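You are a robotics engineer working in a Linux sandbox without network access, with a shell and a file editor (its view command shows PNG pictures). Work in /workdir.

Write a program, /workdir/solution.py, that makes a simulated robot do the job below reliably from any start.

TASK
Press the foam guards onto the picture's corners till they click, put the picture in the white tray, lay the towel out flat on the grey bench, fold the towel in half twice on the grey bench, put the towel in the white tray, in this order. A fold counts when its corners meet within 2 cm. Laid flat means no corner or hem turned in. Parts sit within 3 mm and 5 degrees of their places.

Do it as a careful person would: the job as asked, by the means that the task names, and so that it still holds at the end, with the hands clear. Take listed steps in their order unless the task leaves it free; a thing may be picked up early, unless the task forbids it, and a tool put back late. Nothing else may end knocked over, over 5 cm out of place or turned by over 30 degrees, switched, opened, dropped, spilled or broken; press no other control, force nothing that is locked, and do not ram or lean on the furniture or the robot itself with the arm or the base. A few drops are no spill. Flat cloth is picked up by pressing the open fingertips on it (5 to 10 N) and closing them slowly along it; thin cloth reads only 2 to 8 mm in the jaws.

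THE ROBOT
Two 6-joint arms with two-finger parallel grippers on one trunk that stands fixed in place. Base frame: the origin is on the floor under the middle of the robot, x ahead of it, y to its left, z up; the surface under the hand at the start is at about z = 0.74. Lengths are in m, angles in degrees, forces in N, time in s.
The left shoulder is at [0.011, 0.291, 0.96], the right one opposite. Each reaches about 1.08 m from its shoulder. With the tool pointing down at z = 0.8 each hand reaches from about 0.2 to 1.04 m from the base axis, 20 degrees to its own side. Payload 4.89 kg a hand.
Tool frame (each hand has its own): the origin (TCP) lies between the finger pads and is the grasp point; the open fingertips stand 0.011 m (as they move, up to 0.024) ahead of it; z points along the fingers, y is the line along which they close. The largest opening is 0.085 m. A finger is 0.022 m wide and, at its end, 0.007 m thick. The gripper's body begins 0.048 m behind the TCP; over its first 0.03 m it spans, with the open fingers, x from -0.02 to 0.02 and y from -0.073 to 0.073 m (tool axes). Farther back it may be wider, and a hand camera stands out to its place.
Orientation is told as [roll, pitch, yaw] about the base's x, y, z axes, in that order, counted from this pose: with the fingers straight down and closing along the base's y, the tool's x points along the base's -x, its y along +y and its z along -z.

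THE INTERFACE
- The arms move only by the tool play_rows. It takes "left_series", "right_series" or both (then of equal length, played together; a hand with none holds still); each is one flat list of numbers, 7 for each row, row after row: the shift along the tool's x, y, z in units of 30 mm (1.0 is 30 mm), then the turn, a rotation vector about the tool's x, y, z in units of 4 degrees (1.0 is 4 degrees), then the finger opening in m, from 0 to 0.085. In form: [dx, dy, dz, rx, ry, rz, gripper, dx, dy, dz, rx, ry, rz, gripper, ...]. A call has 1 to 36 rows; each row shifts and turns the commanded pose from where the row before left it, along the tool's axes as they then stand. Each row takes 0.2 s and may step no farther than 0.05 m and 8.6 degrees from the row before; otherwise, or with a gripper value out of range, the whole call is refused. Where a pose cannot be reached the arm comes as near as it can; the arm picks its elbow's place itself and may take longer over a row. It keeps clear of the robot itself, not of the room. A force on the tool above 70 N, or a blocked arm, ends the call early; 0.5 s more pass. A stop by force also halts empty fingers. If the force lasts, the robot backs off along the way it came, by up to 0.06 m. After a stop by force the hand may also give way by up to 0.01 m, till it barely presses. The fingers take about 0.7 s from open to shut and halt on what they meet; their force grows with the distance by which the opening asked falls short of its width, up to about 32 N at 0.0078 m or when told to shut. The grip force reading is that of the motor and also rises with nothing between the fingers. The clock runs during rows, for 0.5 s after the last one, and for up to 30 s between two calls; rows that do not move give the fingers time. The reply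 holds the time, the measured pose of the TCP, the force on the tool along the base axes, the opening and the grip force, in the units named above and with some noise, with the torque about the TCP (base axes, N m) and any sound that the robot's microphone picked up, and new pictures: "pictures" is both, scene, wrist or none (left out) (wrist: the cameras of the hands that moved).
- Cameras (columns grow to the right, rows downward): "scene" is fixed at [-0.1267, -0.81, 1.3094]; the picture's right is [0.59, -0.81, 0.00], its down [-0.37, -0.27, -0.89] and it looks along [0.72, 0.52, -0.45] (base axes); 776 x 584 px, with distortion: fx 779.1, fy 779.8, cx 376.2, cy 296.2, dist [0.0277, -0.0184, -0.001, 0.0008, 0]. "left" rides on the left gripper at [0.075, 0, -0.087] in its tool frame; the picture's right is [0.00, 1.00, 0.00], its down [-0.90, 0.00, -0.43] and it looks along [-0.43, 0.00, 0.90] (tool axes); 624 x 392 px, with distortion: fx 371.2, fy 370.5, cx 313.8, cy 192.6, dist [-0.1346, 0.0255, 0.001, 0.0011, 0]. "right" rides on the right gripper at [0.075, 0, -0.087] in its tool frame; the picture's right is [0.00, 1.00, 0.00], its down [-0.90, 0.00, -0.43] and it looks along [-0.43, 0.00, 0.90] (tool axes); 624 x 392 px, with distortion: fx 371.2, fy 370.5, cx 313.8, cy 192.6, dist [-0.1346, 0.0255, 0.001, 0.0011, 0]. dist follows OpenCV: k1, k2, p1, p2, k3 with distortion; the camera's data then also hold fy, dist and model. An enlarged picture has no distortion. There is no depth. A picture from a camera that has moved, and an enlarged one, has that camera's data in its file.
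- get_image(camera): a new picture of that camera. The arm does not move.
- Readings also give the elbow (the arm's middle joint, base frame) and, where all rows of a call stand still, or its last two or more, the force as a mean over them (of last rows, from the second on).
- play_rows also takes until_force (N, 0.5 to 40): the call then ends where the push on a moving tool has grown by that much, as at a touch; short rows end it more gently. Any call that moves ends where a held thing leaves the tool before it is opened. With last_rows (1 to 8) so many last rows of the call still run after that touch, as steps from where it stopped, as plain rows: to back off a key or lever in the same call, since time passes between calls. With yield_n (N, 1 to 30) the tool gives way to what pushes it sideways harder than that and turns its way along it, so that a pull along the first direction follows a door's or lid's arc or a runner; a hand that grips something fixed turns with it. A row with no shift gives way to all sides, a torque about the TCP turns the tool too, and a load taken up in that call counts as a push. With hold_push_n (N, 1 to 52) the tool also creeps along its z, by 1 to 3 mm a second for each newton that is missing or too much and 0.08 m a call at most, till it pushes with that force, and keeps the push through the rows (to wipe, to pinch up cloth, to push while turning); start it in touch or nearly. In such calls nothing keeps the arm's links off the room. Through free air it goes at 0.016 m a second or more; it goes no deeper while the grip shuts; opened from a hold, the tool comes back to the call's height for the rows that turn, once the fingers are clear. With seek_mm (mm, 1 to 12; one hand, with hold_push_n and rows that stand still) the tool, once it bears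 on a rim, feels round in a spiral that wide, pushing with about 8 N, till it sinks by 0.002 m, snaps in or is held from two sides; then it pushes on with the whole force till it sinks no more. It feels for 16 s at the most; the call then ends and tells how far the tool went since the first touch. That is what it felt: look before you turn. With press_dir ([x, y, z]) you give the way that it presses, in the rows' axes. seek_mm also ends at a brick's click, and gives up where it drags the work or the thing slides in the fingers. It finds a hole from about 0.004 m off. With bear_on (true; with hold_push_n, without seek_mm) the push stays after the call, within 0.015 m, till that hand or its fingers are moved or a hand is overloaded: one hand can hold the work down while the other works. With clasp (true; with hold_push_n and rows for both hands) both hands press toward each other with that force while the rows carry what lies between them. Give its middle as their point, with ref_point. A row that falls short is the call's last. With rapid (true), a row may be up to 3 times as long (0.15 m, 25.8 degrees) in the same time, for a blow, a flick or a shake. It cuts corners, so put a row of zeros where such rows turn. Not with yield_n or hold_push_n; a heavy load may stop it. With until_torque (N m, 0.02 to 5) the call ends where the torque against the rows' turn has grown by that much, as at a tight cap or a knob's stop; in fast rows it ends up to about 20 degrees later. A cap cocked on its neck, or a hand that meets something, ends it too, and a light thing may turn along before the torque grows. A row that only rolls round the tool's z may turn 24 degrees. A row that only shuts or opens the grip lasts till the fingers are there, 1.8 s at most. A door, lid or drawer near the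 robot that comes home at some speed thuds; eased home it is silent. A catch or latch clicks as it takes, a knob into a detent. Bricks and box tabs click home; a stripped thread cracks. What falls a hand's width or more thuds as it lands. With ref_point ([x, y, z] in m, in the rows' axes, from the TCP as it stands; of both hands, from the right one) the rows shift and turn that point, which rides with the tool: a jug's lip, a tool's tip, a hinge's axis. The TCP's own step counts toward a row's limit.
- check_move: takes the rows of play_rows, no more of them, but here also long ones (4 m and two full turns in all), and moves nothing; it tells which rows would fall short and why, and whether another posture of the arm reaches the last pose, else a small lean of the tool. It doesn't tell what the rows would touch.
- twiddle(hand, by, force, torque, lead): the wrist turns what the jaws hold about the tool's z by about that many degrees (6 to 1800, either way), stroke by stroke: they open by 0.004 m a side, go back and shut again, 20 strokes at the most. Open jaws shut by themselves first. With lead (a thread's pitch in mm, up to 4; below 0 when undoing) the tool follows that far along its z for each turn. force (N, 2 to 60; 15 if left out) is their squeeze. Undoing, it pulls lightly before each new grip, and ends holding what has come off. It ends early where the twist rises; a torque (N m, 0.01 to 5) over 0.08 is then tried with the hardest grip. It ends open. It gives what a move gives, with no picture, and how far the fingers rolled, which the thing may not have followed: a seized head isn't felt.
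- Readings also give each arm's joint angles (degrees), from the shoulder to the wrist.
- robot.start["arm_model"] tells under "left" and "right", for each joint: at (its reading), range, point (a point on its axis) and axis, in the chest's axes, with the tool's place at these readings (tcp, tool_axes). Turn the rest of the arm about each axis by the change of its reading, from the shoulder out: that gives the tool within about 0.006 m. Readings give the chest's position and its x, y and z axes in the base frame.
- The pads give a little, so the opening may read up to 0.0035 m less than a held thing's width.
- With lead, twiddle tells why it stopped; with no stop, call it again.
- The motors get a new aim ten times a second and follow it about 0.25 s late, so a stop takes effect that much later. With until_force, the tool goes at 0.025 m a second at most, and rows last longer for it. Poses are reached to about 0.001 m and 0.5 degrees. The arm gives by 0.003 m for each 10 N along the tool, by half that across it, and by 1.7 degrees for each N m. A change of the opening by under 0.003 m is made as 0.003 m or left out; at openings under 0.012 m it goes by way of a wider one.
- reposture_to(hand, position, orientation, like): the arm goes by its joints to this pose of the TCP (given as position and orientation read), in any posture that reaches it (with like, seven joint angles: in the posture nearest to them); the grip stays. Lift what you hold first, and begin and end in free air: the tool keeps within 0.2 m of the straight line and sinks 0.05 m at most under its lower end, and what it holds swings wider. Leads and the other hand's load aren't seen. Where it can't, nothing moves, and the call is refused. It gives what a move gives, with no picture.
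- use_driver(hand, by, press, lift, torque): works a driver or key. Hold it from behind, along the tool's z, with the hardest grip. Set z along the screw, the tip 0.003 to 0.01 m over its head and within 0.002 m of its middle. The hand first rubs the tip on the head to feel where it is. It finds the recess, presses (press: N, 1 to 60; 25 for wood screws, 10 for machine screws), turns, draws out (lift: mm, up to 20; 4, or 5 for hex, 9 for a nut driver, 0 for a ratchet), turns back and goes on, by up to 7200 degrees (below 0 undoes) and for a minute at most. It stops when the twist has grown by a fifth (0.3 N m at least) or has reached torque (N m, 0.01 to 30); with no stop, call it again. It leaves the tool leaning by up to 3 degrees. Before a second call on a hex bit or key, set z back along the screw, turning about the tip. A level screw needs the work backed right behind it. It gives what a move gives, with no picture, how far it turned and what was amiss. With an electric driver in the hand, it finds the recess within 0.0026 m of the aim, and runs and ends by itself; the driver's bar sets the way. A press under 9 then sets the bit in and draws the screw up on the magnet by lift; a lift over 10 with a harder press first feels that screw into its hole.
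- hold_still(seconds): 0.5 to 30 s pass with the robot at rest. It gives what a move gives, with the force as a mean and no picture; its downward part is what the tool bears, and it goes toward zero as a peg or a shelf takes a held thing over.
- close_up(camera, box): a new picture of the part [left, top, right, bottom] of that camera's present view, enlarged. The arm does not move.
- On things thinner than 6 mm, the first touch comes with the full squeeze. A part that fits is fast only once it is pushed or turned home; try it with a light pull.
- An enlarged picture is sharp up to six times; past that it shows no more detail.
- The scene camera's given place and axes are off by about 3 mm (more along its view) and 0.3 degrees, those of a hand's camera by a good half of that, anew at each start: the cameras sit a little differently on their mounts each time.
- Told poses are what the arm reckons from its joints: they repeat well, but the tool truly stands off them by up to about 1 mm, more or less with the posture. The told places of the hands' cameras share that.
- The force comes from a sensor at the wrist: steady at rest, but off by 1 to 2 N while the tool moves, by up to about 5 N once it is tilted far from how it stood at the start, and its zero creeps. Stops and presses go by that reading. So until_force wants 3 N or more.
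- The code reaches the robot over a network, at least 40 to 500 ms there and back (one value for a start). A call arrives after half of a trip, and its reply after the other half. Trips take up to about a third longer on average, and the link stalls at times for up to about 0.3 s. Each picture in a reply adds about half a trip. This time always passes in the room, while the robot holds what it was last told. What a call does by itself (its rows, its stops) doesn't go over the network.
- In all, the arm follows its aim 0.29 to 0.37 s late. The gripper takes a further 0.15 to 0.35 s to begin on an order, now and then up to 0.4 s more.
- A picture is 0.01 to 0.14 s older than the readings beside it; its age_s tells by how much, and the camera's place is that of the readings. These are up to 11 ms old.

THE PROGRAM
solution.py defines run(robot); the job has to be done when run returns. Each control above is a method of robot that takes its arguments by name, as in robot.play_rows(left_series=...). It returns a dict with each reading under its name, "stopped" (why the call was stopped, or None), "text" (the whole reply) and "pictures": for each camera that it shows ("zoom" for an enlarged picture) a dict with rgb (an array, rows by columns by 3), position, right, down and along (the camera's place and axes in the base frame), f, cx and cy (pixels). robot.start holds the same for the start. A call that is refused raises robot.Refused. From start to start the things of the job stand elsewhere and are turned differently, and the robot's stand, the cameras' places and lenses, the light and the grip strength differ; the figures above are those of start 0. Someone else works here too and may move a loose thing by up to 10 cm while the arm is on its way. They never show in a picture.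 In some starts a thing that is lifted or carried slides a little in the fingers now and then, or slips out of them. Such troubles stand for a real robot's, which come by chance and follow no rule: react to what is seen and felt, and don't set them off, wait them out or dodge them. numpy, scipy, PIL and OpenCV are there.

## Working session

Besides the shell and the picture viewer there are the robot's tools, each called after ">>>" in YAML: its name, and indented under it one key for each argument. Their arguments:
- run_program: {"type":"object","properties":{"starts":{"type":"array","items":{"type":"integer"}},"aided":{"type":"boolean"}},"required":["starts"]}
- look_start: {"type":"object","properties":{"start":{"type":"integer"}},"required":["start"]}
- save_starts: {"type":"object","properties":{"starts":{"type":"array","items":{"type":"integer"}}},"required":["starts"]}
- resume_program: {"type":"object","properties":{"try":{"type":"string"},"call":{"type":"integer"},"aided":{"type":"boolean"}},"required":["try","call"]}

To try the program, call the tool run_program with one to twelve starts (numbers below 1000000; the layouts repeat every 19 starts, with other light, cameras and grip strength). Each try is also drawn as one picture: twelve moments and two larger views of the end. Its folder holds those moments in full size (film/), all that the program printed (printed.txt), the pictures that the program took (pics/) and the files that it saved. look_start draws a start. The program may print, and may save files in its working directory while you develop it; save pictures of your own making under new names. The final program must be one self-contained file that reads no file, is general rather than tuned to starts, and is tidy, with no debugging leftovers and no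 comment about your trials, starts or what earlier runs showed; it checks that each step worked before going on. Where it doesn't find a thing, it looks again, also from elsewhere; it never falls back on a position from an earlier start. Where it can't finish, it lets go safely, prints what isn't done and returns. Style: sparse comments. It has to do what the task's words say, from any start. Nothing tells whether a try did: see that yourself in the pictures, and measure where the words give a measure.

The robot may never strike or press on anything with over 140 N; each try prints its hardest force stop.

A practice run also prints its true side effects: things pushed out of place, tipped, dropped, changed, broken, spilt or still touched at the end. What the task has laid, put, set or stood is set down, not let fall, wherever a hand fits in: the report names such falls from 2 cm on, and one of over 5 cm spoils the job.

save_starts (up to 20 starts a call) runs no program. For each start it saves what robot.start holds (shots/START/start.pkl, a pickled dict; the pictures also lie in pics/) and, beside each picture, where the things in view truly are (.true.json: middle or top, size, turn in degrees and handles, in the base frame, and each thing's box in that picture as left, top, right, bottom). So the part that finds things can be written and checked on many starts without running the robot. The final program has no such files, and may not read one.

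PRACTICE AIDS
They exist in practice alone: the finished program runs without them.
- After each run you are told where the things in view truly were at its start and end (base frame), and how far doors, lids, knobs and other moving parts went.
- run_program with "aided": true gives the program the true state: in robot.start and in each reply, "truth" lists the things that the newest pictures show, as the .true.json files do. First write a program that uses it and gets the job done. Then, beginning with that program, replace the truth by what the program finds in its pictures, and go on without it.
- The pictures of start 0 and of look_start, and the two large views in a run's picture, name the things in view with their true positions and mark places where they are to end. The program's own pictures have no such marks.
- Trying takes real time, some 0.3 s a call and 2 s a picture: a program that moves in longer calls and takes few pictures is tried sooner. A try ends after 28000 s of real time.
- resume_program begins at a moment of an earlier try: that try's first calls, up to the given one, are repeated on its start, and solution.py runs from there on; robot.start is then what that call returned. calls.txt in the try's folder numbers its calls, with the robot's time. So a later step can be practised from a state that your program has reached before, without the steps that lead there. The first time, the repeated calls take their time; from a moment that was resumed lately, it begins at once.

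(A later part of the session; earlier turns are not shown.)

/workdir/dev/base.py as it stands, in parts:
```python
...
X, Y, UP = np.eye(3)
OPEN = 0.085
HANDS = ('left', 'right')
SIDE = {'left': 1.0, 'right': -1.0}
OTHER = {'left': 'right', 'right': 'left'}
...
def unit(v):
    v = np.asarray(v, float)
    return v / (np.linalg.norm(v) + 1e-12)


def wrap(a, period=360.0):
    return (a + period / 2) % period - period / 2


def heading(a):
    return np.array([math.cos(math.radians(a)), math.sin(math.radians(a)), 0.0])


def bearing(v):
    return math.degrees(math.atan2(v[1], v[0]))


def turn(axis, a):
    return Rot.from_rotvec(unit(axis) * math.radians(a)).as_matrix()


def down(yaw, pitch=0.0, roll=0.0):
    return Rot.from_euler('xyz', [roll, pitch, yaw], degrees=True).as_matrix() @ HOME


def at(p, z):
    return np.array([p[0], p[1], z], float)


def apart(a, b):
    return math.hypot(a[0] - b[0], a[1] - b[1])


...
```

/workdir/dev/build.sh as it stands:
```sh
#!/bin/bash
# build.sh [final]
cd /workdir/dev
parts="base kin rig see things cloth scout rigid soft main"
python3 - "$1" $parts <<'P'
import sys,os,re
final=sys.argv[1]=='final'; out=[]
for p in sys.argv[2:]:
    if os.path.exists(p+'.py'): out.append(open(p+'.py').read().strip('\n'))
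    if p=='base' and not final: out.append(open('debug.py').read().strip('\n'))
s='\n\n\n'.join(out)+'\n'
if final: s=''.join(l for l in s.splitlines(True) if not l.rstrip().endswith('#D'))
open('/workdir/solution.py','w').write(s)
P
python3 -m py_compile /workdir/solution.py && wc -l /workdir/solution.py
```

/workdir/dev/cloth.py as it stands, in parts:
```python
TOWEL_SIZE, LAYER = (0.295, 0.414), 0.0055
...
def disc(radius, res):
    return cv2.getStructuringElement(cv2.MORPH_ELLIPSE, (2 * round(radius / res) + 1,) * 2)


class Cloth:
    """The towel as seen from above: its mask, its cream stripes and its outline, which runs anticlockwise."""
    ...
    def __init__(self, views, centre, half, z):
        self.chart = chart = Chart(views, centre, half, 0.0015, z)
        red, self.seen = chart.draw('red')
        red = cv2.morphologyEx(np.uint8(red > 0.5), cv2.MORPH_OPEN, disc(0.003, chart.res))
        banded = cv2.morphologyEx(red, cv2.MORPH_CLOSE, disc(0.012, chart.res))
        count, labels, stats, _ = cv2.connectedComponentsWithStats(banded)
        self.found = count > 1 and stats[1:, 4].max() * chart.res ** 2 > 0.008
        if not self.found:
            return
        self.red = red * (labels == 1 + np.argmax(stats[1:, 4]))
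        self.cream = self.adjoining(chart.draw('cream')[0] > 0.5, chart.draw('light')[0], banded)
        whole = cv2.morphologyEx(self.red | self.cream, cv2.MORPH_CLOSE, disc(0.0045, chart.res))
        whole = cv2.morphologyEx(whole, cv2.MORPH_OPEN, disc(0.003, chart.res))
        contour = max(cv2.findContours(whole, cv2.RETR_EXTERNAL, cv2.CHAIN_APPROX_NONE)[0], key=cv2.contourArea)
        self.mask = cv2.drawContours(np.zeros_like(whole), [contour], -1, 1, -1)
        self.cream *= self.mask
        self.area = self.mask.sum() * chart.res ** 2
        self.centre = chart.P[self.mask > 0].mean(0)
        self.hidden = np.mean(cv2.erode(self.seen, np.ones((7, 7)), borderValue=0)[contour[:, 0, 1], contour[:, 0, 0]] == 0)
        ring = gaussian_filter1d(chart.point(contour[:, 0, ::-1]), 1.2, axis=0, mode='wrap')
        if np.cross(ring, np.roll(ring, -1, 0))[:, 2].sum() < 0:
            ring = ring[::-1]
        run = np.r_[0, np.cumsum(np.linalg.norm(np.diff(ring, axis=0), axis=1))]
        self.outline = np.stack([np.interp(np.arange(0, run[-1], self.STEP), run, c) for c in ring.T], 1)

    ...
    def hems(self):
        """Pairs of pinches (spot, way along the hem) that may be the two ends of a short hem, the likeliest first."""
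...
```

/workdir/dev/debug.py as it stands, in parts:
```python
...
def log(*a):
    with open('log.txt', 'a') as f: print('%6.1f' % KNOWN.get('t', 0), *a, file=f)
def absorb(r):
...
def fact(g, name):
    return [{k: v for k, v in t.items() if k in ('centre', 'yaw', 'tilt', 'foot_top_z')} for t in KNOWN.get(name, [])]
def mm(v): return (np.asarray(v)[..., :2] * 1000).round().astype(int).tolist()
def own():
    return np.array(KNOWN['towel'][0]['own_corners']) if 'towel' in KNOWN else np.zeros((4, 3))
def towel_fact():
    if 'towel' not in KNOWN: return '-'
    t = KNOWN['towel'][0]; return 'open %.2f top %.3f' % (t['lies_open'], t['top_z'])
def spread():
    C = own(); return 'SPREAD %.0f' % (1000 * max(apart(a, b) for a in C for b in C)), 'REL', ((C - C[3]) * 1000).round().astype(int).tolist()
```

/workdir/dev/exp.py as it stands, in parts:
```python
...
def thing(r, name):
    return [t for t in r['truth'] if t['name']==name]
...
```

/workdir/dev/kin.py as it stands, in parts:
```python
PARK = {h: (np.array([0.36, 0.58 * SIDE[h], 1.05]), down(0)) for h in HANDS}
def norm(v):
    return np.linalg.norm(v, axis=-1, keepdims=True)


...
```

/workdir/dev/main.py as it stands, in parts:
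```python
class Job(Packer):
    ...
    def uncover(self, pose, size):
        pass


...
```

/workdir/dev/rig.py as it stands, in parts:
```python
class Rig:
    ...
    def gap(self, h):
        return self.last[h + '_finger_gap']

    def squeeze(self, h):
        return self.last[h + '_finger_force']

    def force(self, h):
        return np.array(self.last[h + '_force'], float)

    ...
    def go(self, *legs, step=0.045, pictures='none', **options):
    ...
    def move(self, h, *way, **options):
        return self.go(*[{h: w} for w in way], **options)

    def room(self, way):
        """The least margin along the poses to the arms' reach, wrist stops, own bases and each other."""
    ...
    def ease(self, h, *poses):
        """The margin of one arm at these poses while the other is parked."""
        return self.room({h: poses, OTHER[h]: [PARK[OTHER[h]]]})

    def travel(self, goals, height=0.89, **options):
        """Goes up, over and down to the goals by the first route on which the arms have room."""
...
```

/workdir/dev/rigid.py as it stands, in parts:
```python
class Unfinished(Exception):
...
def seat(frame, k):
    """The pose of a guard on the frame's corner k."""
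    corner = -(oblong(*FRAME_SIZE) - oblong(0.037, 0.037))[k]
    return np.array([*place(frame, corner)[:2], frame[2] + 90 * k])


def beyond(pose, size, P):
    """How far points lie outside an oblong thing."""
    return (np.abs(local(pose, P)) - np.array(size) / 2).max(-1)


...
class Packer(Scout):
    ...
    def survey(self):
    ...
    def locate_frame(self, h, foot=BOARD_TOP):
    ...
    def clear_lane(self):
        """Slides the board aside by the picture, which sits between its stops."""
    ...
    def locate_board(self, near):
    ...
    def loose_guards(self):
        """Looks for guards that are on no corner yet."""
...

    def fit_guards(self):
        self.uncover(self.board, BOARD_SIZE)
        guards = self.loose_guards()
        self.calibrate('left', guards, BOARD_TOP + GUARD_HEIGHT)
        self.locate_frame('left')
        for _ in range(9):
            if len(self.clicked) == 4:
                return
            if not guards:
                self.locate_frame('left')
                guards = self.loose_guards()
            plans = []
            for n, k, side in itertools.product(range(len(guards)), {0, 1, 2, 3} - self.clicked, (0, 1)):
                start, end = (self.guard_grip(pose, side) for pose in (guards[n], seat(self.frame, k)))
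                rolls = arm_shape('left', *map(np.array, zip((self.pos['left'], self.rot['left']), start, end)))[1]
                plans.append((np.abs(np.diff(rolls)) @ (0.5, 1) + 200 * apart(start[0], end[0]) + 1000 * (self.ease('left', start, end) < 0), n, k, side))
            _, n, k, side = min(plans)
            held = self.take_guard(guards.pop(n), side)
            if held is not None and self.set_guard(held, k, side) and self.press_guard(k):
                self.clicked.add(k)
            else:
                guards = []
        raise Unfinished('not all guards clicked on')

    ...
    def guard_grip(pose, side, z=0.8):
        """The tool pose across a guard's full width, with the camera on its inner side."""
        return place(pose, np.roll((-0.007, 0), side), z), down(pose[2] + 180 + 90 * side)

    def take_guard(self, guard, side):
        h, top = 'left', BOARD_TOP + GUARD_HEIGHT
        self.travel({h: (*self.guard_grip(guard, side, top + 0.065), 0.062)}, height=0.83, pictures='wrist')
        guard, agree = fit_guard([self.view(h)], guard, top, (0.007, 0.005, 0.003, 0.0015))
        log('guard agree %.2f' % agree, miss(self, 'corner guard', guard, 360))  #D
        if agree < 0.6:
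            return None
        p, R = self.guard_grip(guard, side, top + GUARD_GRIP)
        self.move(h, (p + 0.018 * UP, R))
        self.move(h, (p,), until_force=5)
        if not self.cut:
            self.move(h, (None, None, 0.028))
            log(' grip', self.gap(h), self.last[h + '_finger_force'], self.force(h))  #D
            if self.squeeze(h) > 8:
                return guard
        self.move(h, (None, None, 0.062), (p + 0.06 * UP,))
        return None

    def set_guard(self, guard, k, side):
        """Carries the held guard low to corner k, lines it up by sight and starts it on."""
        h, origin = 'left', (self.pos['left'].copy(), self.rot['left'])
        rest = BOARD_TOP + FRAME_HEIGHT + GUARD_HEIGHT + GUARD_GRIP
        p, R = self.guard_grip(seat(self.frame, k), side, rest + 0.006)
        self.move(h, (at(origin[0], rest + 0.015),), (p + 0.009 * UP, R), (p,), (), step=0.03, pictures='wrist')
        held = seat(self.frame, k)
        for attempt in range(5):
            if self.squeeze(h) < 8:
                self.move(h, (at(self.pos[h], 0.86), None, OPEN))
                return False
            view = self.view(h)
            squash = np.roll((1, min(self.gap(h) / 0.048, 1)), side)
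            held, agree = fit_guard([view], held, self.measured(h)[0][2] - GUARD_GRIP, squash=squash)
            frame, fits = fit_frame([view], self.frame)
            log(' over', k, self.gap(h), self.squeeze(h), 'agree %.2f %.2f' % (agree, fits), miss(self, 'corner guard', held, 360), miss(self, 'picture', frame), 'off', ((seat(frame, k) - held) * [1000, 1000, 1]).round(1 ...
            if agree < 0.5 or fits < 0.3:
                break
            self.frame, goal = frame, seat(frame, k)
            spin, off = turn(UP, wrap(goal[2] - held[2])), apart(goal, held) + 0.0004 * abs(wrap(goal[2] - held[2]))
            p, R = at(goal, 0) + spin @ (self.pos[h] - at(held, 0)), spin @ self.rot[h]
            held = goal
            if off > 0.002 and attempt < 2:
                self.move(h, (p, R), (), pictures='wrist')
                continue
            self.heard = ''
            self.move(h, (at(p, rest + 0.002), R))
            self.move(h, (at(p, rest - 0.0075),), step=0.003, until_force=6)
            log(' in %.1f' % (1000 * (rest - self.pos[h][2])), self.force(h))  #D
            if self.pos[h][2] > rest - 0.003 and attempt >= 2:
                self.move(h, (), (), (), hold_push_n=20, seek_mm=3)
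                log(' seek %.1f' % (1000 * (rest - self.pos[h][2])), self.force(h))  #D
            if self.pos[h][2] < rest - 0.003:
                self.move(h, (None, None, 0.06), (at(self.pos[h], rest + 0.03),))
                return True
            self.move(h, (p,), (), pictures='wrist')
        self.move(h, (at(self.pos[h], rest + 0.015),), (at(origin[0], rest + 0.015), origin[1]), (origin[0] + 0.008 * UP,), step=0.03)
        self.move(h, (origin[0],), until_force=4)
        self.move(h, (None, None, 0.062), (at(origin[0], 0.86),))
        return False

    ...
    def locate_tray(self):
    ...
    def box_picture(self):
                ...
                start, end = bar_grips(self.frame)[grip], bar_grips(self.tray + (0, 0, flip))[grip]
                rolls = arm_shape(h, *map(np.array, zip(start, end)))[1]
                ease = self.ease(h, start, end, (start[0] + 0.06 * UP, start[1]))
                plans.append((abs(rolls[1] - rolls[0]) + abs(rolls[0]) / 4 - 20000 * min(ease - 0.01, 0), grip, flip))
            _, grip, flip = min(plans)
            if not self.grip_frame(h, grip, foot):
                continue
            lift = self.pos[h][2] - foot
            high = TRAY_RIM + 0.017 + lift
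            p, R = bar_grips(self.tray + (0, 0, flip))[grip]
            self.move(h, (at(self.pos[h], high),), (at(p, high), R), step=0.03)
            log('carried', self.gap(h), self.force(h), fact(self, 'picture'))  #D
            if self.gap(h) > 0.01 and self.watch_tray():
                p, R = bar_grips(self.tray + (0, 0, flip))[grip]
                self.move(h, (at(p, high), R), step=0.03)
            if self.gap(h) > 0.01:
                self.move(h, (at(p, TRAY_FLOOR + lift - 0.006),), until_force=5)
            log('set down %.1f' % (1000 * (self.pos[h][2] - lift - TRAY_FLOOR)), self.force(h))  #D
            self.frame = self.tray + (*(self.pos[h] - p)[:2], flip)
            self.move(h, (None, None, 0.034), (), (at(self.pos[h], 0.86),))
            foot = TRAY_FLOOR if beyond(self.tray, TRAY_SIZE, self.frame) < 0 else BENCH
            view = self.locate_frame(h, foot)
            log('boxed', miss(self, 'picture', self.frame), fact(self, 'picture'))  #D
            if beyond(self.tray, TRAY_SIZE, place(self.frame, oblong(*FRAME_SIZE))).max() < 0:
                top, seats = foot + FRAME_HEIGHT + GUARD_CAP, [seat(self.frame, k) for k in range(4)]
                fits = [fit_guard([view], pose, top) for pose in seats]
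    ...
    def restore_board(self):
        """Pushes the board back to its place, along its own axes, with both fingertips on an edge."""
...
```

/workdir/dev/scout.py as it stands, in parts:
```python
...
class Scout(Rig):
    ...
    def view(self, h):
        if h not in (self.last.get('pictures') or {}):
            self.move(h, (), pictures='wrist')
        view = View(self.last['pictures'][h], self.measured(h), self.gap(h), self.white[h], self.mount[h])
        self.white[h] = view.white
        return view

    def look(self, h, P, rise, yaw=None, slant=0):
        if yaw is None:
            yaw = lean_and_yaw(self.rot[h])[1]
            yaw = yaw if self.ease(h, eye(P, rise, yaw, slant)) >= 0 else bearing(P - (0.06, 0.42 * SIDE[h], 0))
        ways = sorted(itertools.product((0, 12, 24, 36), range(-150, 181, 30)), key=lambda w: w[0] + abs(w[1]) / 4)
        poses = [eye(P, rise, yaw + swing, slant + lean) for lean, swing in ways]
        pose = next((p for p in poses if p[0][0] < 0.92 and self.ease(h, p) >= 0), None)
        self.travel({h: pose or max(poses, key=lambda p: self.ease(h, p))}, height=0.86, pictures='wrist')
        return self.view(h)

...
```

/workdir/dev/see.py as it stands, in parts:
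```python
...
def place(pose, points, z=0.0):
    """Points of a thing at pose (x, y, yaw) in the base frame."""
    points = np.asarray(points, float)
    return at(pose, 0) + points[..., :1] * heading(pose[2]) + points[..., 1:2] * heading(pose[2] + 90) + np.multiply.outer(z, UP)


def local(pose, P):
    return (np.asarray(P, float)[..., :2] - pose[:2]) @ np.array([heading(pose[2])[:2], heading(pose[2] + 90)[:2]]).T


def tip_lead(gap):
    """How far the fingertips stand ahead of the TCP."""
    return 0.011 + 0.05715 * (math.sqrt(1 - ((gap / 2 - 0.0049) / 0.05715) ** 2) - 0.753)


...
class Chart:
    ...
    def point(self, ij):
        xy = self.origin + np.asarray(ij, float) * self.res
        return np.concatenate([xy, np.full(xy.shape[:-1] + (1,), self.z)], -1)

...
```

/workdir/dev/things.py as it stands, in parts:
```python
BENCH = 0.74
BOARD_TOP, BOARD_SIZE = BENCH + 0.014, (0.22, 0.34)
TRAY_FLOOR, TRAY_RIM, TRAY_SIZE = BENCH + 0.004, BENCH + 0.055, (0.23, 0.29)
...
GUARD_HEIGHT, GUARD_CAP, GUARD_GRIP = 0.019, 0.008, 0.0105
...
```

```bash
cd /workdir; python3 - <<'E'
s=open('/workdir/dev/rigid.py').read()
s=s.replace("""                plans.append((np.abs(np.diff(rolls)) @ (0.5, 1) + 200 * apart(start[0], end[0]) + 1000 * (self.ease('left', start, end) < 0), n, k, side))
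""","""                stray = apart(guards[n], 2 * self.board - self.frame + 0.8 * (seat(self.frame, k) - self.frame))
                plans.append((np.abs(np.diff(rolls)) @ (0.5, 1) + 1e5 * max(stray - 0.025, 0) + 1000 * (self.ease('left', start, end) < 0), n, k, side))
""")
s=s.replace("""    def fit_guards(self):
""","""    def fit_guards(self):
        \"\"\"Each guard goes on the corner that matches its place among the four.\"\"\"
""")
s=s.replace("""        if not self.cut:
            self.move(h, (None, None, 0.028))
            log(' grip', self.gap(h), self.last[h + '_finger_force'], self.force(h))  #D
            if self.squeeze(h) > 8:
                return guard
""","""        if not self.cut:
            self.move(h, (None, None, 0.05), (p + 0.0005 * UP, None, 0.044), (p + 0.001 * UP, None, 0.04))
            self.move(h, (p + 0.0015 * UP, None, 0.036), (), ())
            log(' grip', self.gap(h), self.last[h + '_finger_force'], self.force(h))  #D
            if self.squeeze(h) > 1.5:
                return guard
""")
s=s.replace("if self.squeeze(h) < 8:","if self.squeeze(h) < 1.5:")
s=s.replace("(p + 0.009 * UP, R), (p,), (), step=0.03, pictures='wrist')","(p + 0.009 * UP, R), (p,), (), (), (), step=0.03, pictures='wrist')")
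s=s.replace("if off > 0.002 and attempt < 2:\n                self.move(h, (p, R), (), pictures='wrist')","if off > 0.002 and attempt < 2 or self.gap(h) < 0.045:\n                self.move(h, (p, R), (), (), pictures='wrist')")
s=s.replace("p, R = self.guard_grip(guard, side, top + GUARD_GRIP)","p, R = self.guard_grip(guard, side, top + GUARD_GRIP - 0.001)")
s=s.replace("""        self.uncover(self.board, BOARD_SIZE)
        guards""","""        self.uncover(self.board, BOARD_SIZE)
        guards""")
s=s.replace("""                self.locate_frame('left')
                guards = self.loose_guards()""","""                self.locate_frame('left')
                self.locate_board(self.board)
                guards = self.loose_guards()""")
open('/workdir/dev/rigid.py','w').write(s)
E
dev/build.sh
```

```text
1042 /workdir/solution.py
```

>>> run_program:
  starts: [0,9]
  aided: true

```text
start 0: the program ran to its end; ended at 274 s after 111 calls; force stops 0; side effects: none; picture: runs/024_start0/film.png
truly, at the start (base frame, m): corner guard middle [0.6, 0.221, 0.763], turned -164.0 degrees; corner guard middle [0.622, 0.148, 0.763], turned -164.0 degrees; corner guard middle [0.504, 0.193, 0.763], turned -164.0 degrees; corner guard middle [0.526, 0.12, 0.763], turned -164.0 degrees; picture middle [0.61, 0.011, 0.764], turned -164.0 degrees; white tray top [0.565, -0.541, 0.744], turned -94.0 degrees; towel middle [0.634, -0.219, 0.759], its own corners [[0.586, -0.234, 0.743], [0.639, -0.338, 0.743], [0.727, -0.087, 0.744], [0.532, -0.11, 0.743]], 31% lying open; grey bench top [0.77, -0.22, 0.74], turned -90.0 degrees; white tray middle [0.565, -0.541, 0.767], turned -94.0 degrees; picture board middle [0.588, 0.086, 0.749], turned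 -164.0 degrees
truly, at the end (base frame, m): corner guard middle [0.634, -0.496, 0.763], turned 176.0 degrees; corner guard middle [0.628, -0.589, 0.763], turned 86.0 degrees; corner guard middle [0.501, -0.488, 0.763], turned -94.0 degrees; corner guard middle [0.495, -0.581, 0.763], turned -4.0 degrees; picture middle [0.564, -0.539, 0.754], turned 177.0 degrees; white tray top [0.565, -0.541, 0.744], turned -94.0 degrees; towel middle [0.633, -0.219, 0.759], its own corners [[0.586, -0.234, 0.743], [0.639, -0.338, 0.743], [0.728, -0.087, 0.745], [0.524, -0.119, 0.745]], 32% lying open; white tray middle [0.565, -0.541, 0.767], turned -94.0 degrees

start 9: the program ran to its end; ended at 278 s after 113 calls; force stops 0; side effects: none; picture: runs/024_start9/film.png
truly, at the start (base frame, m): corner guard middle [0.774, 0.004, 0.763], turned 96.0 degrees; corner guard middle [0.699, -0.004, 0.763], turned 96.0 degrees; corner guard middle [0.764, 0.103, 0.763], turned 96.0 degrees; corner guard middle [0.688, 0.095, 0.763], turned 96.0 degrees; picture middle [0.566, 0.032, 0.764], turned 96.0 degrees; white tray top [0.516, -0.661, 0.744], turned -94.0 degrees; towel middle [0.536, -0.218, 0.761], its own corners [[0.495, -0.244, 0.743], [0.578, -0.324, 0.743], [0.561, -0.082, 0.743], [0.383, -0.206, 0.743]], 29% lying open; grey bench top [0.72, -0.32, 0.74], turned -90.0 degrees; picture board middle [0.644, 0.04, 0.749], turned 96.0 degrees; white tray middle [0.516, -0.661, 0.767], turned -94.0 degrees
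truly, at the end (base frame, m): corner guard middle [0.444, -0.706, 0.763], turned -4.0 degrees; corner guard middle [0.45, -0.612, 0.763], turned -94.0 degrees; corner guard middle [0.577, -0.715, 0.763], turned 86.0 degrees; corner guard middle [0.584, -0.621, 0.763], turned 176.0 degrees; picture middle [0.514, -0.663, 0.754], turned -4.0 degrees; white tray top [0.515, -0.665, 0.744], turned -95.0 degrees; towel middle [0.536, -0.218, 0.76], its own corners [[0.495, -0.244, 0.743], [0.578, -0.324, 0.743], [0.577, -0.081, 0.746], [0.383, -0.206, 0.743]], 31% lying open; grey bench top [0.72, -0.32, 0.74], turned -90.0 degrees; white tray middle [0.515, -0.665, 0.767], turned -95.0 degrees
```

```bash
cd /workdir; cut -c1-260 runs/024_start9/log.txt | tail -n +4| head -50; cut -c1-200 runs/024_start0/log.txt | tail -n +4 | head -40
```

```text
  59.3 mount left 14 [ 1.5 -1.   2.7 -2.5  2.7  0.4] rms 0.15 ['(-0.8 1.7 0.1)', '(-1.4 1.6 0.4)', '(-1.1 0.9 -0.5)', '(-1.6 2.0 0.3)']
  64.5 guard agree 0.78 (-1.6 1.6 0.2)
  71.2  grip 0.0311 15.9 [-3.   0.8  5.2]
  74.4  over 0 0.0473 38.5 agree 1.00 0.68 (-2.0 -0.8 -0.8) (-0.7 2.3 -0.8) off [-0.4  1.1  0. ]
  77.1  in 3.2 [-0.1  0.6  1.9]
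  84.3  press 8.2 False [-5.6 -0.2 33.9]
  90.2  press 5.0 False [-5.6  1.8 33.3]
  91.2   ! 34 heard: snap
  96.4  press -1.0 True [-7.9  4.2 35. ]
  99.3 guard agree 0.89 (-1.8 1.6 -0.6)
 106.2  grip 0.0364 5.3 [0.2 0.3 1. ]
 110.5  over 3 0.0473 38.9 agree 0.85 0.91 (-0.1 0.8 0.7) (1.0 1.5 -0.3) off [ 4.5 -2.1 -0.1]
 112.0  over 3 0.0476 38.7 agree 0.85 0.72 (-0.1 1.5 0.8) (1.1 1.5 -0.4) off [-0.7  0.3 -0.2]
 114.5  in 1.0 [0.  0.2 2.2]
 115.7  over 3 0.0476 39.5 agree 0.85 0.74 (0.5 1.0 0.4) (1.3 1.6 -0.4) off [-0.1 -1.   0.2]
 118.4  in 1.7 [-0.7 -0.2  1.5]
 121.2   ! 51 the left tool went since the first touch: [0.0002, -0.0012, -0.007] | stopped in row 3 (left hand): it sank and bears again, or is held from two sides; the commanded pose is now the measured one
 121.2  seek 10.5 [-0.8  0.1  3.9]
 128.5   ! 55 heard: snap
 128.5  press -0.9 True [-8.   4.9 36.5]
 132.9 guard agree 0.84 (-0.7 0.5 0.1)
 139.0  grip 0.0367 5.9 [0.  0.  0.8]
 143.9  over 1 0.0476 38.7 agree 0.74 0.98 (-0.4 0.5 0.1) (-1.5 0.1 -0.5) off [-2.2 -2.7 -0.6]
 145.5  over 1 0.0476 38.3 agree 0.71 0.88 (-0.5 0.5 1.0) (-1.8 0.2 -0.4) off [-0.4  0.4 -0.5]
 148.2  in 2.2 [0.1 1.3 0.1]
 149.4  over 1 0.0476 38.5 agree 0.75 0.73 (-1.1 -0.1 -0.2) (-2.0 -0.2 -0.6) off [1.1 0.6 0.6]
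 152.2  in 7.5 [-0.5  0.1  1.2]
 160.0   ! 72 heard: snap
 160.0  press -1.2 True [-8.2  1.8 34.9]
 162.3 guard agree 0.73 (-1.4 1.0 0.4)
 166.8   ! 77 stopped in row 3 (left hand): the held thing left the tool; the commanded pose is now the measured one
 168.3  grip 0.0367 5.8 [0.1 0.2 0.8]
 174.9  over 2 0.0473 38.7 agree 0.85 0.93 (0.5 1.6 -0.7) (0.1 0.1 -0.6) off [ 4.  -0.7  0.1]
 176.6  over 2 0.0476 38.4 agree 0.75 0.76 (0.6 0.8 -0.8) (0.4 0.1 -0.7) off [0.3 0.3 0.1]
 179.3  in 1.6 [-0.1  0.7  2.3]
 180.5  over 2 0.0476 38.8 agree 0.81 0.76 (-0.3 1.2 -0.8) (0.1 0.2 -0.7) off [-0.1 -0.1  0.2]
 183.1  in 1.7 [0.1 0.1 2.6]
 186.4   ! 86 the left tool went since the first touch: [-0.0011, 0.001, -0.0075] | stopped in row 3 (left hand): it sank and bears again, or is held from two sides; the commanded pose is now the measured one
 186.4  seek 10.4 [ 0.1 -0.1  3.7]
 194.6   ! 90 heard: snap
 194.6  press -1.2 True [-7.7  1.6 35.4]
 210.4 bar agree 0.76 (3.4 -0.1 -0.6)
 222.6 carried 0.0179 [-0.4 -0.3 -3. ] [{'centre': [0.516, -0.664, 0.817], 'yaw': -4.0, 'tilt': 9, 'foot_top_z': [0.792, 0.842]}]
 227.2 watch (0.3 1.4 0.1)
 231.5 set down 11.4 [ 0.1 -0.1 -2.8]
 235.6 boxed (-0.5 -1.9 -0.1) [{'centre': [0.514, -0.663, 0.754], 'yaw': -4.0, 'tilt': 0, 'foot_top_z': [0.744, 0.764]}]
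 235.6 seats [(0.55, 1.7), (0.76, 0.4), (0.7, 1.2), (0.65, 1.9)]
 253.3 mount right 11 [ 2.8  1.1  3.2  1.8 -0.2 -0. ] rms 0.47 ['(-0.1 -0.6 -0.1)', '(-0.6 2.0 -0.1)', '(-1.0 -0.8 -0.1)', '(2.0 -0.5 -0.1)']
 257.4 restore [-139.   14.] 0.8 (-1.5 1.9 -0.8)
 272.1 restore [-2. 14.] 0.1 (-1.7 0.6 -0.0)
  55.4 mount left 14 [ 1.1 -0.   3.2  2.1  1.7  0.2] rms 0.18 ['(-0.3 -0.5 0.6)', '(-0.9 -0.4 0.7)', '(-0.5 -1.1 -0.2)', '(0.5 -0.3 0.3)']
  63.0 guard agree 0.72 (0.2 -0.7 0.0)
  69.0  grip 0.0378 4.7 [ 0.3  0.  -0.4]
  72.1  over 2 0.0474 31.9 agree 0.68 0.77 (-0.7 -0.3 1.4) (-0.7 -0.5 -0.2) off [-0.7  0.5 -0.6]
  74.8  in 1.2 [ 0.4  0.1 -0.5]
  76.2  over 2 0.0477 31.6 agree 0.64 0.67 (-1.2 -0.2 0.3) (-1.2 -0.6 0.7) off [-0.7 -0.7  0.4]
  78.8  in 7.5 [-0.1  1.7  0.3]
  86.1   ! 32 heard: snap
  86.1  press -1.9 True [-8.8  1.9 36. ]
  88.7 guard agree 0.71 (-0.8 -1.1 0.3)
  94.9  grip 0.0378 5.1 [ 0.  -0.2  0.3]
  99.2  over 1 0.0474 32.1 agree 0.68 0.89 (0.2 1.5 0.0) (-0.3 0.9 0.2) off [ 0.4  0.2 -0.8]
 101.9  in 7.5 [0.1 0.2 0.1]
 109.3   ! 45 heard: snap
 109.3  press -2.0 True [-8.6  2.9 35. ]
 113.7 guard agree 0.73 (-0.3 -1.0 -0.6)
 119.7  grip 0.0378 5.1 [ 0.4 -0.1 -0.4]
 124.1  over 3 0.0474 31.7 agree 0.68 0.96 (0.6 -1.2 1.2) (2.2 -1.2 0.0) off [ 2.8 -1.6 -1.2]
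 125.6  over 3 0.0477 32.0 agree 0.85 0.96 (0.3 -1.2 1.3) (2.5 -1.3 -0.2) off [ 0.6  0.5 -0.5]
 128.0  in -0.7 [ 0.4 -0.4  1.3]
 129.1  over 3 0.0477 31.6 agree 0.59 0.94 (0.9 -2.0 0.5) (2.4 -1.3 -0.0) off [-1.3 -0.9  0.5]
 131.6  in -0.6 [0.8 0.4 1.3]
 136.8   ! 59 the left tool went since the first touch: [-0.003, -0.0006, -0.0093] | stopped in row 3 (left hand): it sank and bears again, or is held from two sides; the commanded pose is now the mea
 136.8  seek 10.3 [0.7 0.  3.7]
 145.2   ! 63 heard: snap
 145.2  press -1.6 True [-7.   2.9 35.7]
 147.6 guard agree 0.70 (0.4 -1.0 0.6)
 154.4   ! 69 stopped in row 3 (left hand): the held thing left the tool; the commanded pose is now the measured one
 154.4  grip 0.0429 18.6 [-2.4  0.4  9.8]
 161.0  over 0 0.0474 32.1 agree 0.61 0.94 (0.1 2.6 -1.0) (1.2 1.1 0.1) off [-0.9  0.4  1. ]
 163.4  in -1.2 [0.2 0.  1.4]
 164.6  over 0 0.0477 31.8 agree 0.58 0.94 (-0.5 3.0 0.1) (1.2 1.0 0.0) off [ 0.6 -0.1 -1.1]
 167.1  in -1.0 [-0.4  0.2  0.8]
 168.2  over 0 0.0477 31.8 agree 0.57 0.93 (-0.7 2.9 0.2) (1.3 1.0 -0.0) off [-1.2  0.1 -0.2]
 170.6  in -1.2 [ 0.3 -0.4  1.1]
 175.5   ! 79 the left tool went since the first touch: [-0.0001, -0.001, -0.0095] | stopped in row 3 (left hand): it sank and bears again, or is held from two sides; the commanded pose is now the mea
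 175.5  seek 9.7 [-0.7  0.6  3.9]
 183.1   ! 83 heard: snap
 183.1  press -1.8 True [-8.6  4.5 36.2]
 196.7 bar agree 0.78 (-2.9 -0.9 0.1)
```

```bash
cd /workdir; for r in 017 018; do echo == $r; for s in 9 28 47 66 85 104 123 142 161 180 199 218; do grep -h "^V\|FOLD1\|FOLD2\|MOVED" runs/${r}_start$s/log.txt | sed 's/STILL/S/; s/(0\.[0-9]*, [0-9.]*) //; s/SPREAD/SP/; s/\] \[/][/g; s/, /,/g' | sed 's/\(SP [0-9]*\) \[\[.*\]\] REL3/\1 REL/' | tr '\n' ' ' | cut -c1-330; echo; done; done
```

```text
== 017
V 0 ((30,12,8,4),0,(42,12,7,27),0.028) FOLD1 ERR [6,-16][1,3] S [[-3,-2],[-3,-2]] FOLD2 SP 23 REL [[-2,3],[4,-15],[-8,5],[0,0]] S [[1,-6],[4,-6]] MOVED SP 28 CHANGE [[-1,-1],[-6,0],[-6,5],[11,-3]][5,0] MOVED SP 140 CHANGE [[-26,3],[-31,5],[-27,4],[85,-13]][24,-1] 

V 1 ((30,12,8,4),30,(48,12,7,27),0.04) FOLD1 ERR [4,-16][8,2] S [[-2,0],[-5,1]] FOLD2 SP 11 REL [[2,2],[2,2],[-4,10],[0,0]] S [[-6,-5],[0,-5]] MOVED SP 15 CHANGE [[2,-2],[3,-1],[-1,3],[-3,-1]][1,1] MOVED SP 16 CHANGE [[0,-1],[-1,0],[0,0],[0,1]][1,-3] 

V 2 ((30,12,8,11),0,(48,12,7,33),0.028) FOLD1 ERR [6,-16][4,6] S [[-1,0],[-4,-1]] FOLD2 SP 18 REL [[0,4],[8,-12],[6,-3],[0,0]] S [[-3,-3],[1,-1]] MOVED SP 16 CHANGE [[6,-1],[-5,-1],[-6,1],[5,1]][4,0] MOVED SP 15 CHANGE [[-1,-1],[-1,1],[-4,4],[5,-4]][1,-4] 

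V 3 ((30,12,8,11),30,(42,12,7,33),0.04) FOLD1 ERR [3,-14][1,5] S [[-3,-2],[-5,0]] FOLD2 SP 16 REL [[-3,4],[4,-10],[1,-2],[0,0]] S [[-4,1],[0,2]] MOVED SP 16 CHANGE [[9,0],[-1,-2],[-7,2],[-2,1]][12,-1] MOVED SP 21 CHANGE [[3,-5],[-2,-1],[-5,4],[5,2]][-1,-1] 

V 4 ((36,12,8,4),0,(48,12,7,27),0.028) FOLD1 ERR [0,-20][9,19] S [[2,3],[-16,-12]] FOLD2 SP 25 REL [[6,18],[2,-7],[7,-2],[0,0]] S [[-4,0],[-1,1]] MOVED SP 27 CHANGE [[0,2],[2,0],[-3,0],[2,-2]][-4,0] MOVED SP 26 CHANGE [[0,0],[0,1],[-2,2],[2,-3]][2,0] 

V 5 ((36,12,8,4),30,(42,12,7,27),0.04) FOLD1 ERR [3,-16][9,0] S [[-2,0],[-8,2]] FOLD2 SP 15 REL [[6,-1],[5,-11],[8,4],[0,0]] S [[-5,2],[-2,3]] MOVED SP 17 CHANGE [[2,1],[4,-2],[-5,-2],[1,3]][-2,-2] MOVED SP 19 CHANGE [[1,0],[3,0],[-2,1],[-2,-2]][-5,0] 

V 6 ((36,12,8,11),0,(42,12,7,33),0.028) FOLD1 ERR [7,-13][-6,9] S [[-4,-2],[-8,-2]] FOLD2 SP 27 REL [[-8,9],[10,-11],[2,10],[0,0]] S [[-4,-2],[-2,-2]] MOVED SP 26 CHANGE [[0,-1],[0,0],[-6,1],[6,1]][2,-2] MOVED SP 29 CHANGE [[0,-2],[-1,-2],[-1,1],[3,3]][2,-2] 

V 7 ((36,12,8,11),30,(48,12,7,33),0.04) FOLD1 ERR [2,-18][7,6] S [[1,3],[-10,2]] FOLD2 SP 9 REL [[3,3],[5,1],[7,5],[0,0]] S [[-7,-5],[-3,-2]] MOVED SP 20 CHANGE [[9,1],[-5,0],[-15,1],[11,-1]][6,3] MOVED SP 28 CHANGE [[4,-4],[-1,-1],[-2,4],[0,1]][-2,1] 

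V 8 ((44,12,8,4),0,(48,12,7,27),0.04) FOLD1 ERR [5,-15][2,5] S [[-3,-1],[-2,-1]] FOLD2 SP 19 REL [[-1,4],[5,-14],[4,-3],[0,0]] S [[-3,-3],[0,-2]] MOVED SP 31 CHANGE [[0,0],[-6,-2],[-15,3],[20,-2]][8,-1] MOVED SP 30 CHANGE [[2,-2],[3,0],[-2,2],[-3,-1]][4,-2] 

V 9 ((44,12,8,4),30,(42,12,7,33),0.028) FOLD1 ERR [4,-20][5,29] S [[4,3],[-16,-24]] FOLD2 SP 32 REL [[-1,32],[2,2],[2,2],[0,0]] S [[-5,-2],[1,-5]] MOVED SP 39 CHANGE [[10,3],[-2,1],[-13,1],[4,-4]][17,4] MOVED SP 60 CHANGE [[4,4],[0,4],[-5,9],[0,-16]][-2,-3] 

V 10 ((44,12,8,11),0,(42,12,7,27),0.028) FOLD1 ERR [6,-13][-1,4] S [[-5,-2],[-2,-3]] FOLD2 SP 18 REL [[-4,3],[10,-9],[4,8],[0,0]] S [[-5,-9],[-2,-8]] MOVED SP 23 CHANGE [[-1,1],[-2,-1],[-8,3],[12,-3]][7,-3] MOVED SP 26 CHANGE [[2,-2],[1,0],[0,2],[-3,0]][-1,0] 

V 11 ((44,12,8,11),30,(48,12,7,33),0.04) FOLD1 ERR [5,-18][7,4] S [[-3,0],[-6,1]] FOLD2 SP 33 REL [[1,4],[9,-15],[-3,16],[0,0]] S [[-4,-9],[2,-9]] MOVED SP 41 CHANGE [[8,-2],[-1,-3],[-9,2],[4,1]][13,1] MOVED SP 40 CHANGE [[0,-2],[-7,0],[-5,0],[11,2]][5,1] 

== 018











grep: runs/018_start9/log.txt: No such file or directory
grep: runs/018_start28/log.txt: No such file or directory
grep: runs/018_start47/log.txt: No such file or directory
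grep: runs/018_start66/log.txt: No such file or directory
grep: runs/018_start85/log.txt: No such file or directory
grep: runs/018_start104/log.txt: No such file or directory
grep: runs/018_start123/log.txt: No such file or directory
grep: runs/018_start142/log.txt: No such file or directory
grep: runs/018_start161/log.txt: No such file or directory
grep: runs/018_start180/log.txt: No such file or directory
grep: runs/018_start199/log.txt: No such file or directory
grep: runs/018_start218/log.txt: No such file or directory
```

```bash
cd /workdir; python3 - <<'E'
s=open('dev/cloth.py').read()
a=s.index("        self.hidden = "); b=s.index("        ring = ")
s=s[:a]+"""        hidden = chart.point(contour[cv2.erode(self.seen, np.ones((7, 7)), borderValue=0)[contour[:, 0, 1], contour[:, 0, 0]] == 0, 0, ::-1])
        self.hidden = hidden[len(hidden) // 2] if len(hidden) > 3 else None
"""+s[b:]
s+='''
    def flat(self):
        """The corners if the towel lies square and open, with no corner or hem turned in."""
        corners, missing = self.corners()
        lengths = np.array([apart(corners[k], corners[k - 1]) for k in range(4)])
        error = lengths - np.tile(TOWEL_SIZE, 2)
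        log('flat?', 'area %.4f' % self.area, (error * 1000).round(), (missing * 1000).round(), mm(corners[:, None] - own()[np.linalg.norm(corners[:, None] - own(), axis=-1).argmin(1)][:, None]), towel_fact())  #D
        return corners if self.area > 0.117 and missing.max() < 0.0065 and -0.016 < error.min() and error.max() < 0.012 else None
'''
open('dev/cloth.py','w').write(s)

s=open('dev/scout.py').read()
s=s.replace("""        self.travel({h: pose or max(poses, key=lambda p: self.ease(h, p))}, height=0.86, pictures='wrist')
""","""        goals = {h: pose or max(poses, key=lambda p: self.ease(h, p))}
        if apart(self.pos[OTHER[h]], P) < min(0.4, apart(PARK[OTHER[h]][0], P) - 0.02):
            goals[OTHER[h]] = PARK[OTHER[h]]
        self.travel(goals, height=0.86, pictures='wrist')
""")
open('dev/scout.py','w').write(s)

s=open('dev/rigid.py').read()
s=s.replace("""            if self.pos[h][2] > rest - 0.003 and attempt >= 2:
                self.move(h, (), (), (), hold_push_n=20, seek_mm=3)""","""            if self.pos[h][2] > rest - 0.006:
                self.move(h, (), (), (), hold_push_n=15, seek_mm=4)""")
s=s.replace("if self.pos[h][2] < rest - 0.003:","if self.pos[h][2] < rest - 0.006:")
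s=s.replace("high = TRAY_RIM + 0.017 + lift","high = TRAY_RIM + 0.045 + lift")
s=s.replace("""                self.move(h, (at(p, TRAY_FLOOR + lift - 0.006),), until_force=5)
""","""                self.move(h, (at(p, TRAY_FLOOR + lift - 0.004),), until_force=5)
                if 0.003 < self.pos[h][2] - TRAY_FLOOR - lift < 0.04:
                    self.move(h, (at(p, TRAY_FLOOR + lift),), until_force=12)
""")
open('dev/rigid.py','w').write(s)
E
cat > dev/soft.py <<'E'
TIP = 0.0235


def tip_at(p, R, grip=None):
    """The tool pose that puts the shut fingertips at p."""
    return np.asarray(p, float) - TIP * R[:, 2], R, grip


def tilt(R, way, angle):
    """Leans the tool so that the fingers point partly along the way."""
    return turn(np.cross(way, UP), angle) @ R


class Job(Packer):
    """Adds the steps with the towel."""

    def __init__(self, robot):
        super().__init__(robot)
        self.home, self.clicked = None, set()
        absorb(robot.start)  #D

    def tip(self, h):
        return self.pos[h] + TIP * self.rot[h][:, 2]

    def see_towel(self, z=BENCH + 0.005, views=()):
        """Looks until the towel's whole outline has been in sight."""
        views, spot = list(views), self.towel.centre
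        elsewhere = iter([(0.55, self.lane), (0.75, self.lane), (0.6, self.lane - 0.25), (0.6, self.lane + 0.2)])
        for n in range(6):
            if n or not views:
                views.append(self.look('right', at(spot, z), 0.42, 0))
            towel = Cloth(views, (0.6, self.lane), 0.46, z)
            spot = towel.hidden if towel.found else next(elsewhere, None)
            if spot is None or towel.found and n >= 3:
                break
        if not towel.found:
            raise Unfinished('the towel was not found')
        self.towel = towel
        return towel

    def see_lane(self, x, z=BENCH + 0.005):
        """Looks down on the lane with both cameras."""
        self.travel({h: (np.array([x, self.lane + 0.14 * SIDE[h], 1.0]), down(-90 * SIDE[h]), OPEN) for h in HANDS}, pictures='wrist')
        return self.see_towel(z, [self.view(h) for h in HANDS])

    def pinch(self, spots, opening=0.04):
        """Presses the open fingertips on the cloth and shuts them slowly; tells if every hand holds some."""
        self.travel({h: tip_at(at(p, 0.82), R, opening) for h, (p, R) in spots.items()})
        self.go({h: tip_at(at(p, 0.775), R) for h, (p, R) in spots.items()})
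        for h, (p, R) in spots.items():
            self.move(h, tip_at(at(p, BENCH - 0.005), R), until_force=4)
        self.go(*[{h: (None, None, w) for h in spots} for w in (*np.arange(opening - 0.006, 0.011, -0.006), 0.0)], hold_push_n=7)
        self.go({h: (self.pos[h] + 0.03 * UP,) for h in spots})
        log('pinch', [(self.gap(h), mm(own()[np.linalg.norm(own() - self.tip(h), axis=1).argmin()] - self.tip(h)), int(np.linalg.norm(own() - self.tip(h), axis=1).argmin())) for h in spots])  #D
        return all(self.gap(h) > 0.0015 for h in spots)

    def let_go(self, hands, opening=0.04):
        """Lowers held cloth until it touches, and opens."""
        self.go({h: tip_at(at(self.tip(h), BENCH + 0.02), self.rot[h]) for h in hands}, until_force=4)
        self.go({h: (None, None, opening) for h in hands} | {'rows': 3}, {h: (at(self.pos[h], 0.88),) for h in hands})

    def uncover(self, pose, size):
        """Draws the towel off a thing."""
        for _ in range(3):
            cloth = self.towel.chart.P[cv2.erode(self.towel.mask, disc(0.012, self.towel.chart.res)) > 0]
            over = cloth[beyond(pose, size, cloth) < -0.006]
            free = cloth[beyond(self.board, BOARD_SIZE, cloth) > 0.04]
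            if len(over) < 30 or not len(free):
                return
            spot = free[np.argmin(np.linalg.norm(free - over.mean(0), axis=1))]
            way = unit(at(spot - over.mean(0), 0))
            log('uncover', len(over), spot.round(3), way.round(2))  #D
            if self.pinch({'left': (spot, down(wrap(bearing(way), 180)))}):
                reach = np.max((spot - over) @ way) - 0.01
                self.move('left', tip_at(at(spot + 0.3 * reach * way, 0.84), self.rot['left']), tip_at(at(spot + reach * way, 0.82), self.rot['left']), step=0.02)
            self.let_go(['left'])
            self.see_towel(BENCH + 0.01)

    def hem_grips(self, towel):
        for pinches in towel.hems():
            spots = {}
            for h, (p, along) in zip(HANDS, sorted(pinches, key=lambda pinch: -pinch[0] @ heading(80))):
                spots[h] = (p, down(bearing(along) + 90 * SIDE[h]))
            for flips in itertools.product((0, 180), repeat=2):
                poses = {h: (p, turn(UP, flip) @ R) for (h, (p, R)), flip in zip(spots.items(), flips)}
                clear = all(beyond(self.tray, TRAY_SIZE, p) > 0.05 for p, _ in poses.values())
                if clear and self.room({h: [tip_at(at(p, 0.745), R)] for h, (p, R) in poses.items()}) >= -0.005:
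                    return poses, flips
        return None, None

    def drape(self, flips):
        """Lifts the towel by a hem, draws the hem taut and lays the towel toward the robot."""
        def both(x, z, width, lean=0, grip=None, **pace):
            return {h: tip_at((x, self.lane + SIDE[h] * width / 2, z), tilt(down(flip), X, lean), grip) for h, flip in zip(HANDS, flips)} | pace

        self.go({h: (at(self.pos[h], 0.95),) for h in HANDS}, both(0.6, 1.17, 0.18))
        self.go(both(0.6, 1.17, 0.285), until_force=3)
        width = self.pos['left'][1] - self.pos['right'][1] - 0.003
        log('taut %.3f' % width, [self.gap(h) for h in HANDS])  #D
        x = self.near + 0.01
        self.go(both(0.92, 1.17, width, 45, step=0.03), both(0.92, 1.17, width, 45, rows=4),
                both(x + 0.06, 0.79, width, step=0.025), both(x, 0.75, width, step=0.02))
        self.go(both(x, 0.75, width + 0.02, 0, 0.03, rows=3), both(x, 0.746, width + 0.04), both(x, 0.746, 0.33, step=0.01), both(x, 0.83, 0.33))

    def lay_flat(self):
        towel = self.see_towel(BENCH + 0.008)
        for _ in range(7):
            spots, flips = self.hem_grips(towel)
            if spots is None:
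                raise Unfinished('the towel shows no two corners to take it by')
            if self.pinch(spots):
                self.drape(flips)
            else:
                self.let_go(HANDS)
            towel = self.see_lane(self.near + 0.22)
            corners = towel.flat()
            if corners is not None and apart(corners.mean(0), (self.near + 0.2, self.lane)) < 0.08:
                return corners
        raise Unfinished('the towel does not lie flat')

    def scoop(self, spots, depth, push, lean, layers):
        """Takes an edge: one finger stays on the cloth that far in while the other slides in under it.
        A spot is a point on the edge, the way out across the edge and the upright tool's rotation."""
        sin, cos = math.sin(math.radians(lean)), math.cos(math.radians(lean))
        wide, R = (depth + 0.011) / cos, {h: tilt(R, -out, lean) for h, (_, out, R) in spots.items()}

        def inner(opening):
            return BENCH + max(0.002 * layers, (opening + 0.007) * sin)

        def pose(h, opening, z):
            p, out, _ = spots[h]
            return at(p - out * depth, z) + (out * cos - UP * sin) * opening / 2 - tip_lead(opening) * R[h][:, 2]

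        z = max(inner(wide) + 0.004, BENCH + LAYER * layers + 0.002)
        self.travel({h: (pose(h, wide, z + 0.06), R[h], wide) for h in spots})
        self.go({h: (pose(h, wide, z),) for h in spots}, step=0.03)
        steps = np.linspace(wide, 0.012, int((wide - 0.012) / 0.004) + 1)
        self.go({h: () for h in spots} | {'rows': 6},
                *[{h: (pose(h, now, inner(now) + z - inner(wide)), None, ask) for h in spots}
                  for now, ask in zip([*steps, 0.002 * layers + 0.002], [*steps[1:], 0.0, 0.0])], hold_push_n=push)
        log('scoop', [(self.gap(h), round(self.tip(h)[2], 4)) for h in spots])  #D
        return all(self.gap(h) > 0.001 for h in spots)

    def carry_over(self, goals, way, peak, end, lean):
        """Arches the held edge over to the goals and slips the fingers off it."""
        start, R = {h: self.tip(h) for h in goals}, dict(self.rot)
        length = np.mean([apart(start[h], goals[h]) for h in goals])

        def leg(t, z, **pace):
            return {h: tip_at(at(start[h] + (goals[h] - start[h]) * t, z), tilt(R[h], way, -lean * t)) for h in goals} | pace

        self.go(leg(0.03 / length, BENCH + 0.048), leg(0.38, BENCH + peak), leg(0.62, BENCH + peak - 0.005),
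                leg(1 - 0.025 / length, end + 0.03), leg(1, end, step=0.012), step=0.022)
        log('held', [self.gap(h) for h in goals])  #D
        self.go({h: (self.pos[h] + 0.006 * way, None, 0.03) for h in goals} | {'rows': 3},
                {h: (self.pos[h] + 0.035 * UP + 0.012 * way,) for h in goals} | {'step': 0.012},
                {h: (at(self.pos[h] + 0.012 * way, 0.9),) for h in goals})

    def fold_lengthwise(self, corners):
        near_right, far_right, far_left, near_left = corners
        hem, goal = unit(far_left - far_right), unit(near_left - near_right)
        out, way = np.cross(hem, UP), np.cross(UP, goal)
        spots = {h: (p - SIDE[h] * 0.02 * hem, out, down(bearing(out) - 90 * SIDE[h])) for h, p in zip(HANDS, (far_left, far_right))}
        self.scoop(spots, 0.037, 7, 2, 1)
        self.carry_over({'left': near_left - 0.028 * goal - 0.036 * way, 'right': near_right + 0.02 * goal - 0.034 * way}, way, 0.133, 0.755, 0)
        before = own()  #D
        towel = self.see_lane(self.near + 0.1, BENCH + 0.008)
        log('FOLD1', mm(own()[1] - own()[2]), mm(own()[0] - own()[3]), 'STILL', mm(own() - before), 'seen', mm(towel.corners()[0] - corners[[0, 0, 3, 3]]), towel_fact())  #D
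        return towel

    def fold_across(self, corners):
        near_right, _, _, near_left = corners
        out = unit(near_left - near_right)
        along = np.cross(out, UP)
        back = {'left': 0.024, 'right': 0.178}
        self.scoop({h: (near_left + along * back[h], out, tilt(down(bearing(along)), along * SIDE[h], 9)) for h in HANDS}, 0.033, 8, 9, 2)
        self.carry_over({h: near_right + along * back[h] + 0.0155 * out for h in HANDS}, -out, 0.098, 0.764, 39)
        self.towel.centre = near_right + 0.1 * along + 0.07 * out
        towel = self.see_towel(BENCH + 0.012)
        log('FOLD2', *spread(), 'seen', mm(towel.corners()[0] - near_right), 'c3', mm(own()[np.linalg.norm(own() - near_right, axis=1).argmin()] - near_right), towel_fact())  #D
        return towel

    def box_towel(self, towel):
        h = 'right'
        near_right, far_right, _, near_left = towel.corners()[0]
        along = unit(far_right - near_right)
        left = np.cross(UP, along)
        self.locate_tray()
        self.locate_frame(h, TRAY_FLOOR)
        self.scoop({h: (near_right + 0.047 * left, -along, down(bearing(along) + 90))}, 0.045, 7, 27, 4)
        start, R = self.tip(h), self.rot[h]
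        self.move(h, *[tip_at(at(start + x * along, z), R) for x, z in ((0.015, 0.79), (0.14, 0.93), (0.17, 1.03))], step=0.025)
        yaw = wrap(self.frame[2], 180)
        R = turn(UP, yaw - bearing(along)) @ R
        end = place((*self.frame[:2], yaw), (-0.088 + 0.04, -0.068 + 0.047))
        legs = [tip_at(at(end + x * heading(yaw), z), R) for x, z in ((0.16, 1.03), (0.16, 0.97), (0.15, 0.93), (0.03, 0.822), (0.0, 0.796))]
        self.move(h, legs[0], (), (), step=0.025)
        self.move(h, *legs[1:], step=0.02)
        p = self.pos[h]
        self.move(h, (p - 0.01 * heading(yaw), None, 0.04), (), (), (p - 0.02 * heading(yaw) + 0.04 * UP,), (at(p, 0.93),), step=0.03)
        self.look(h, at(self.tray, 0.78), 0.3, 0)
        log('BOXED', *spread(), mm(local((*self.frame[:2], yaw), own()[3])), towel_fact(), fact(self, 'picture'))  #D
E
cat > dev/main.py <<'E'
def run(robot):
    job = Job(robot)
    try:
        job.survey()
        job.clear_lane()
        job.fit_guards()
        job.box_picture()
        corners = job.lay_flat()
        job.fold_lengthwise(corners)
        job.box_towel(job.fold_across(corners))
        job.restore_board()
    except Unfinished as e:
        print('Not done:', e)
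    job.travel(PARK, pictures='both')
E
python3 - <<'E'
s=open('/workdir/dev/rigid.py').read()
s=s.replace("""        self.uncover(self.board, BOARD_SIZE)
        guards""","""        if beyond(self.home if self.home is not None else self.board, BOARD_SIZE, self.towel.outline).min() < 0:
            self.see_towel(BENCH + 0.01)
            self.uncover(self.board, BOARD_SIZE)
        guards""")
open('/workdir/dev/rigid.py','w').write(s)
E
dev/build.sh
```

```text
1255 /workdir/solution.py
```

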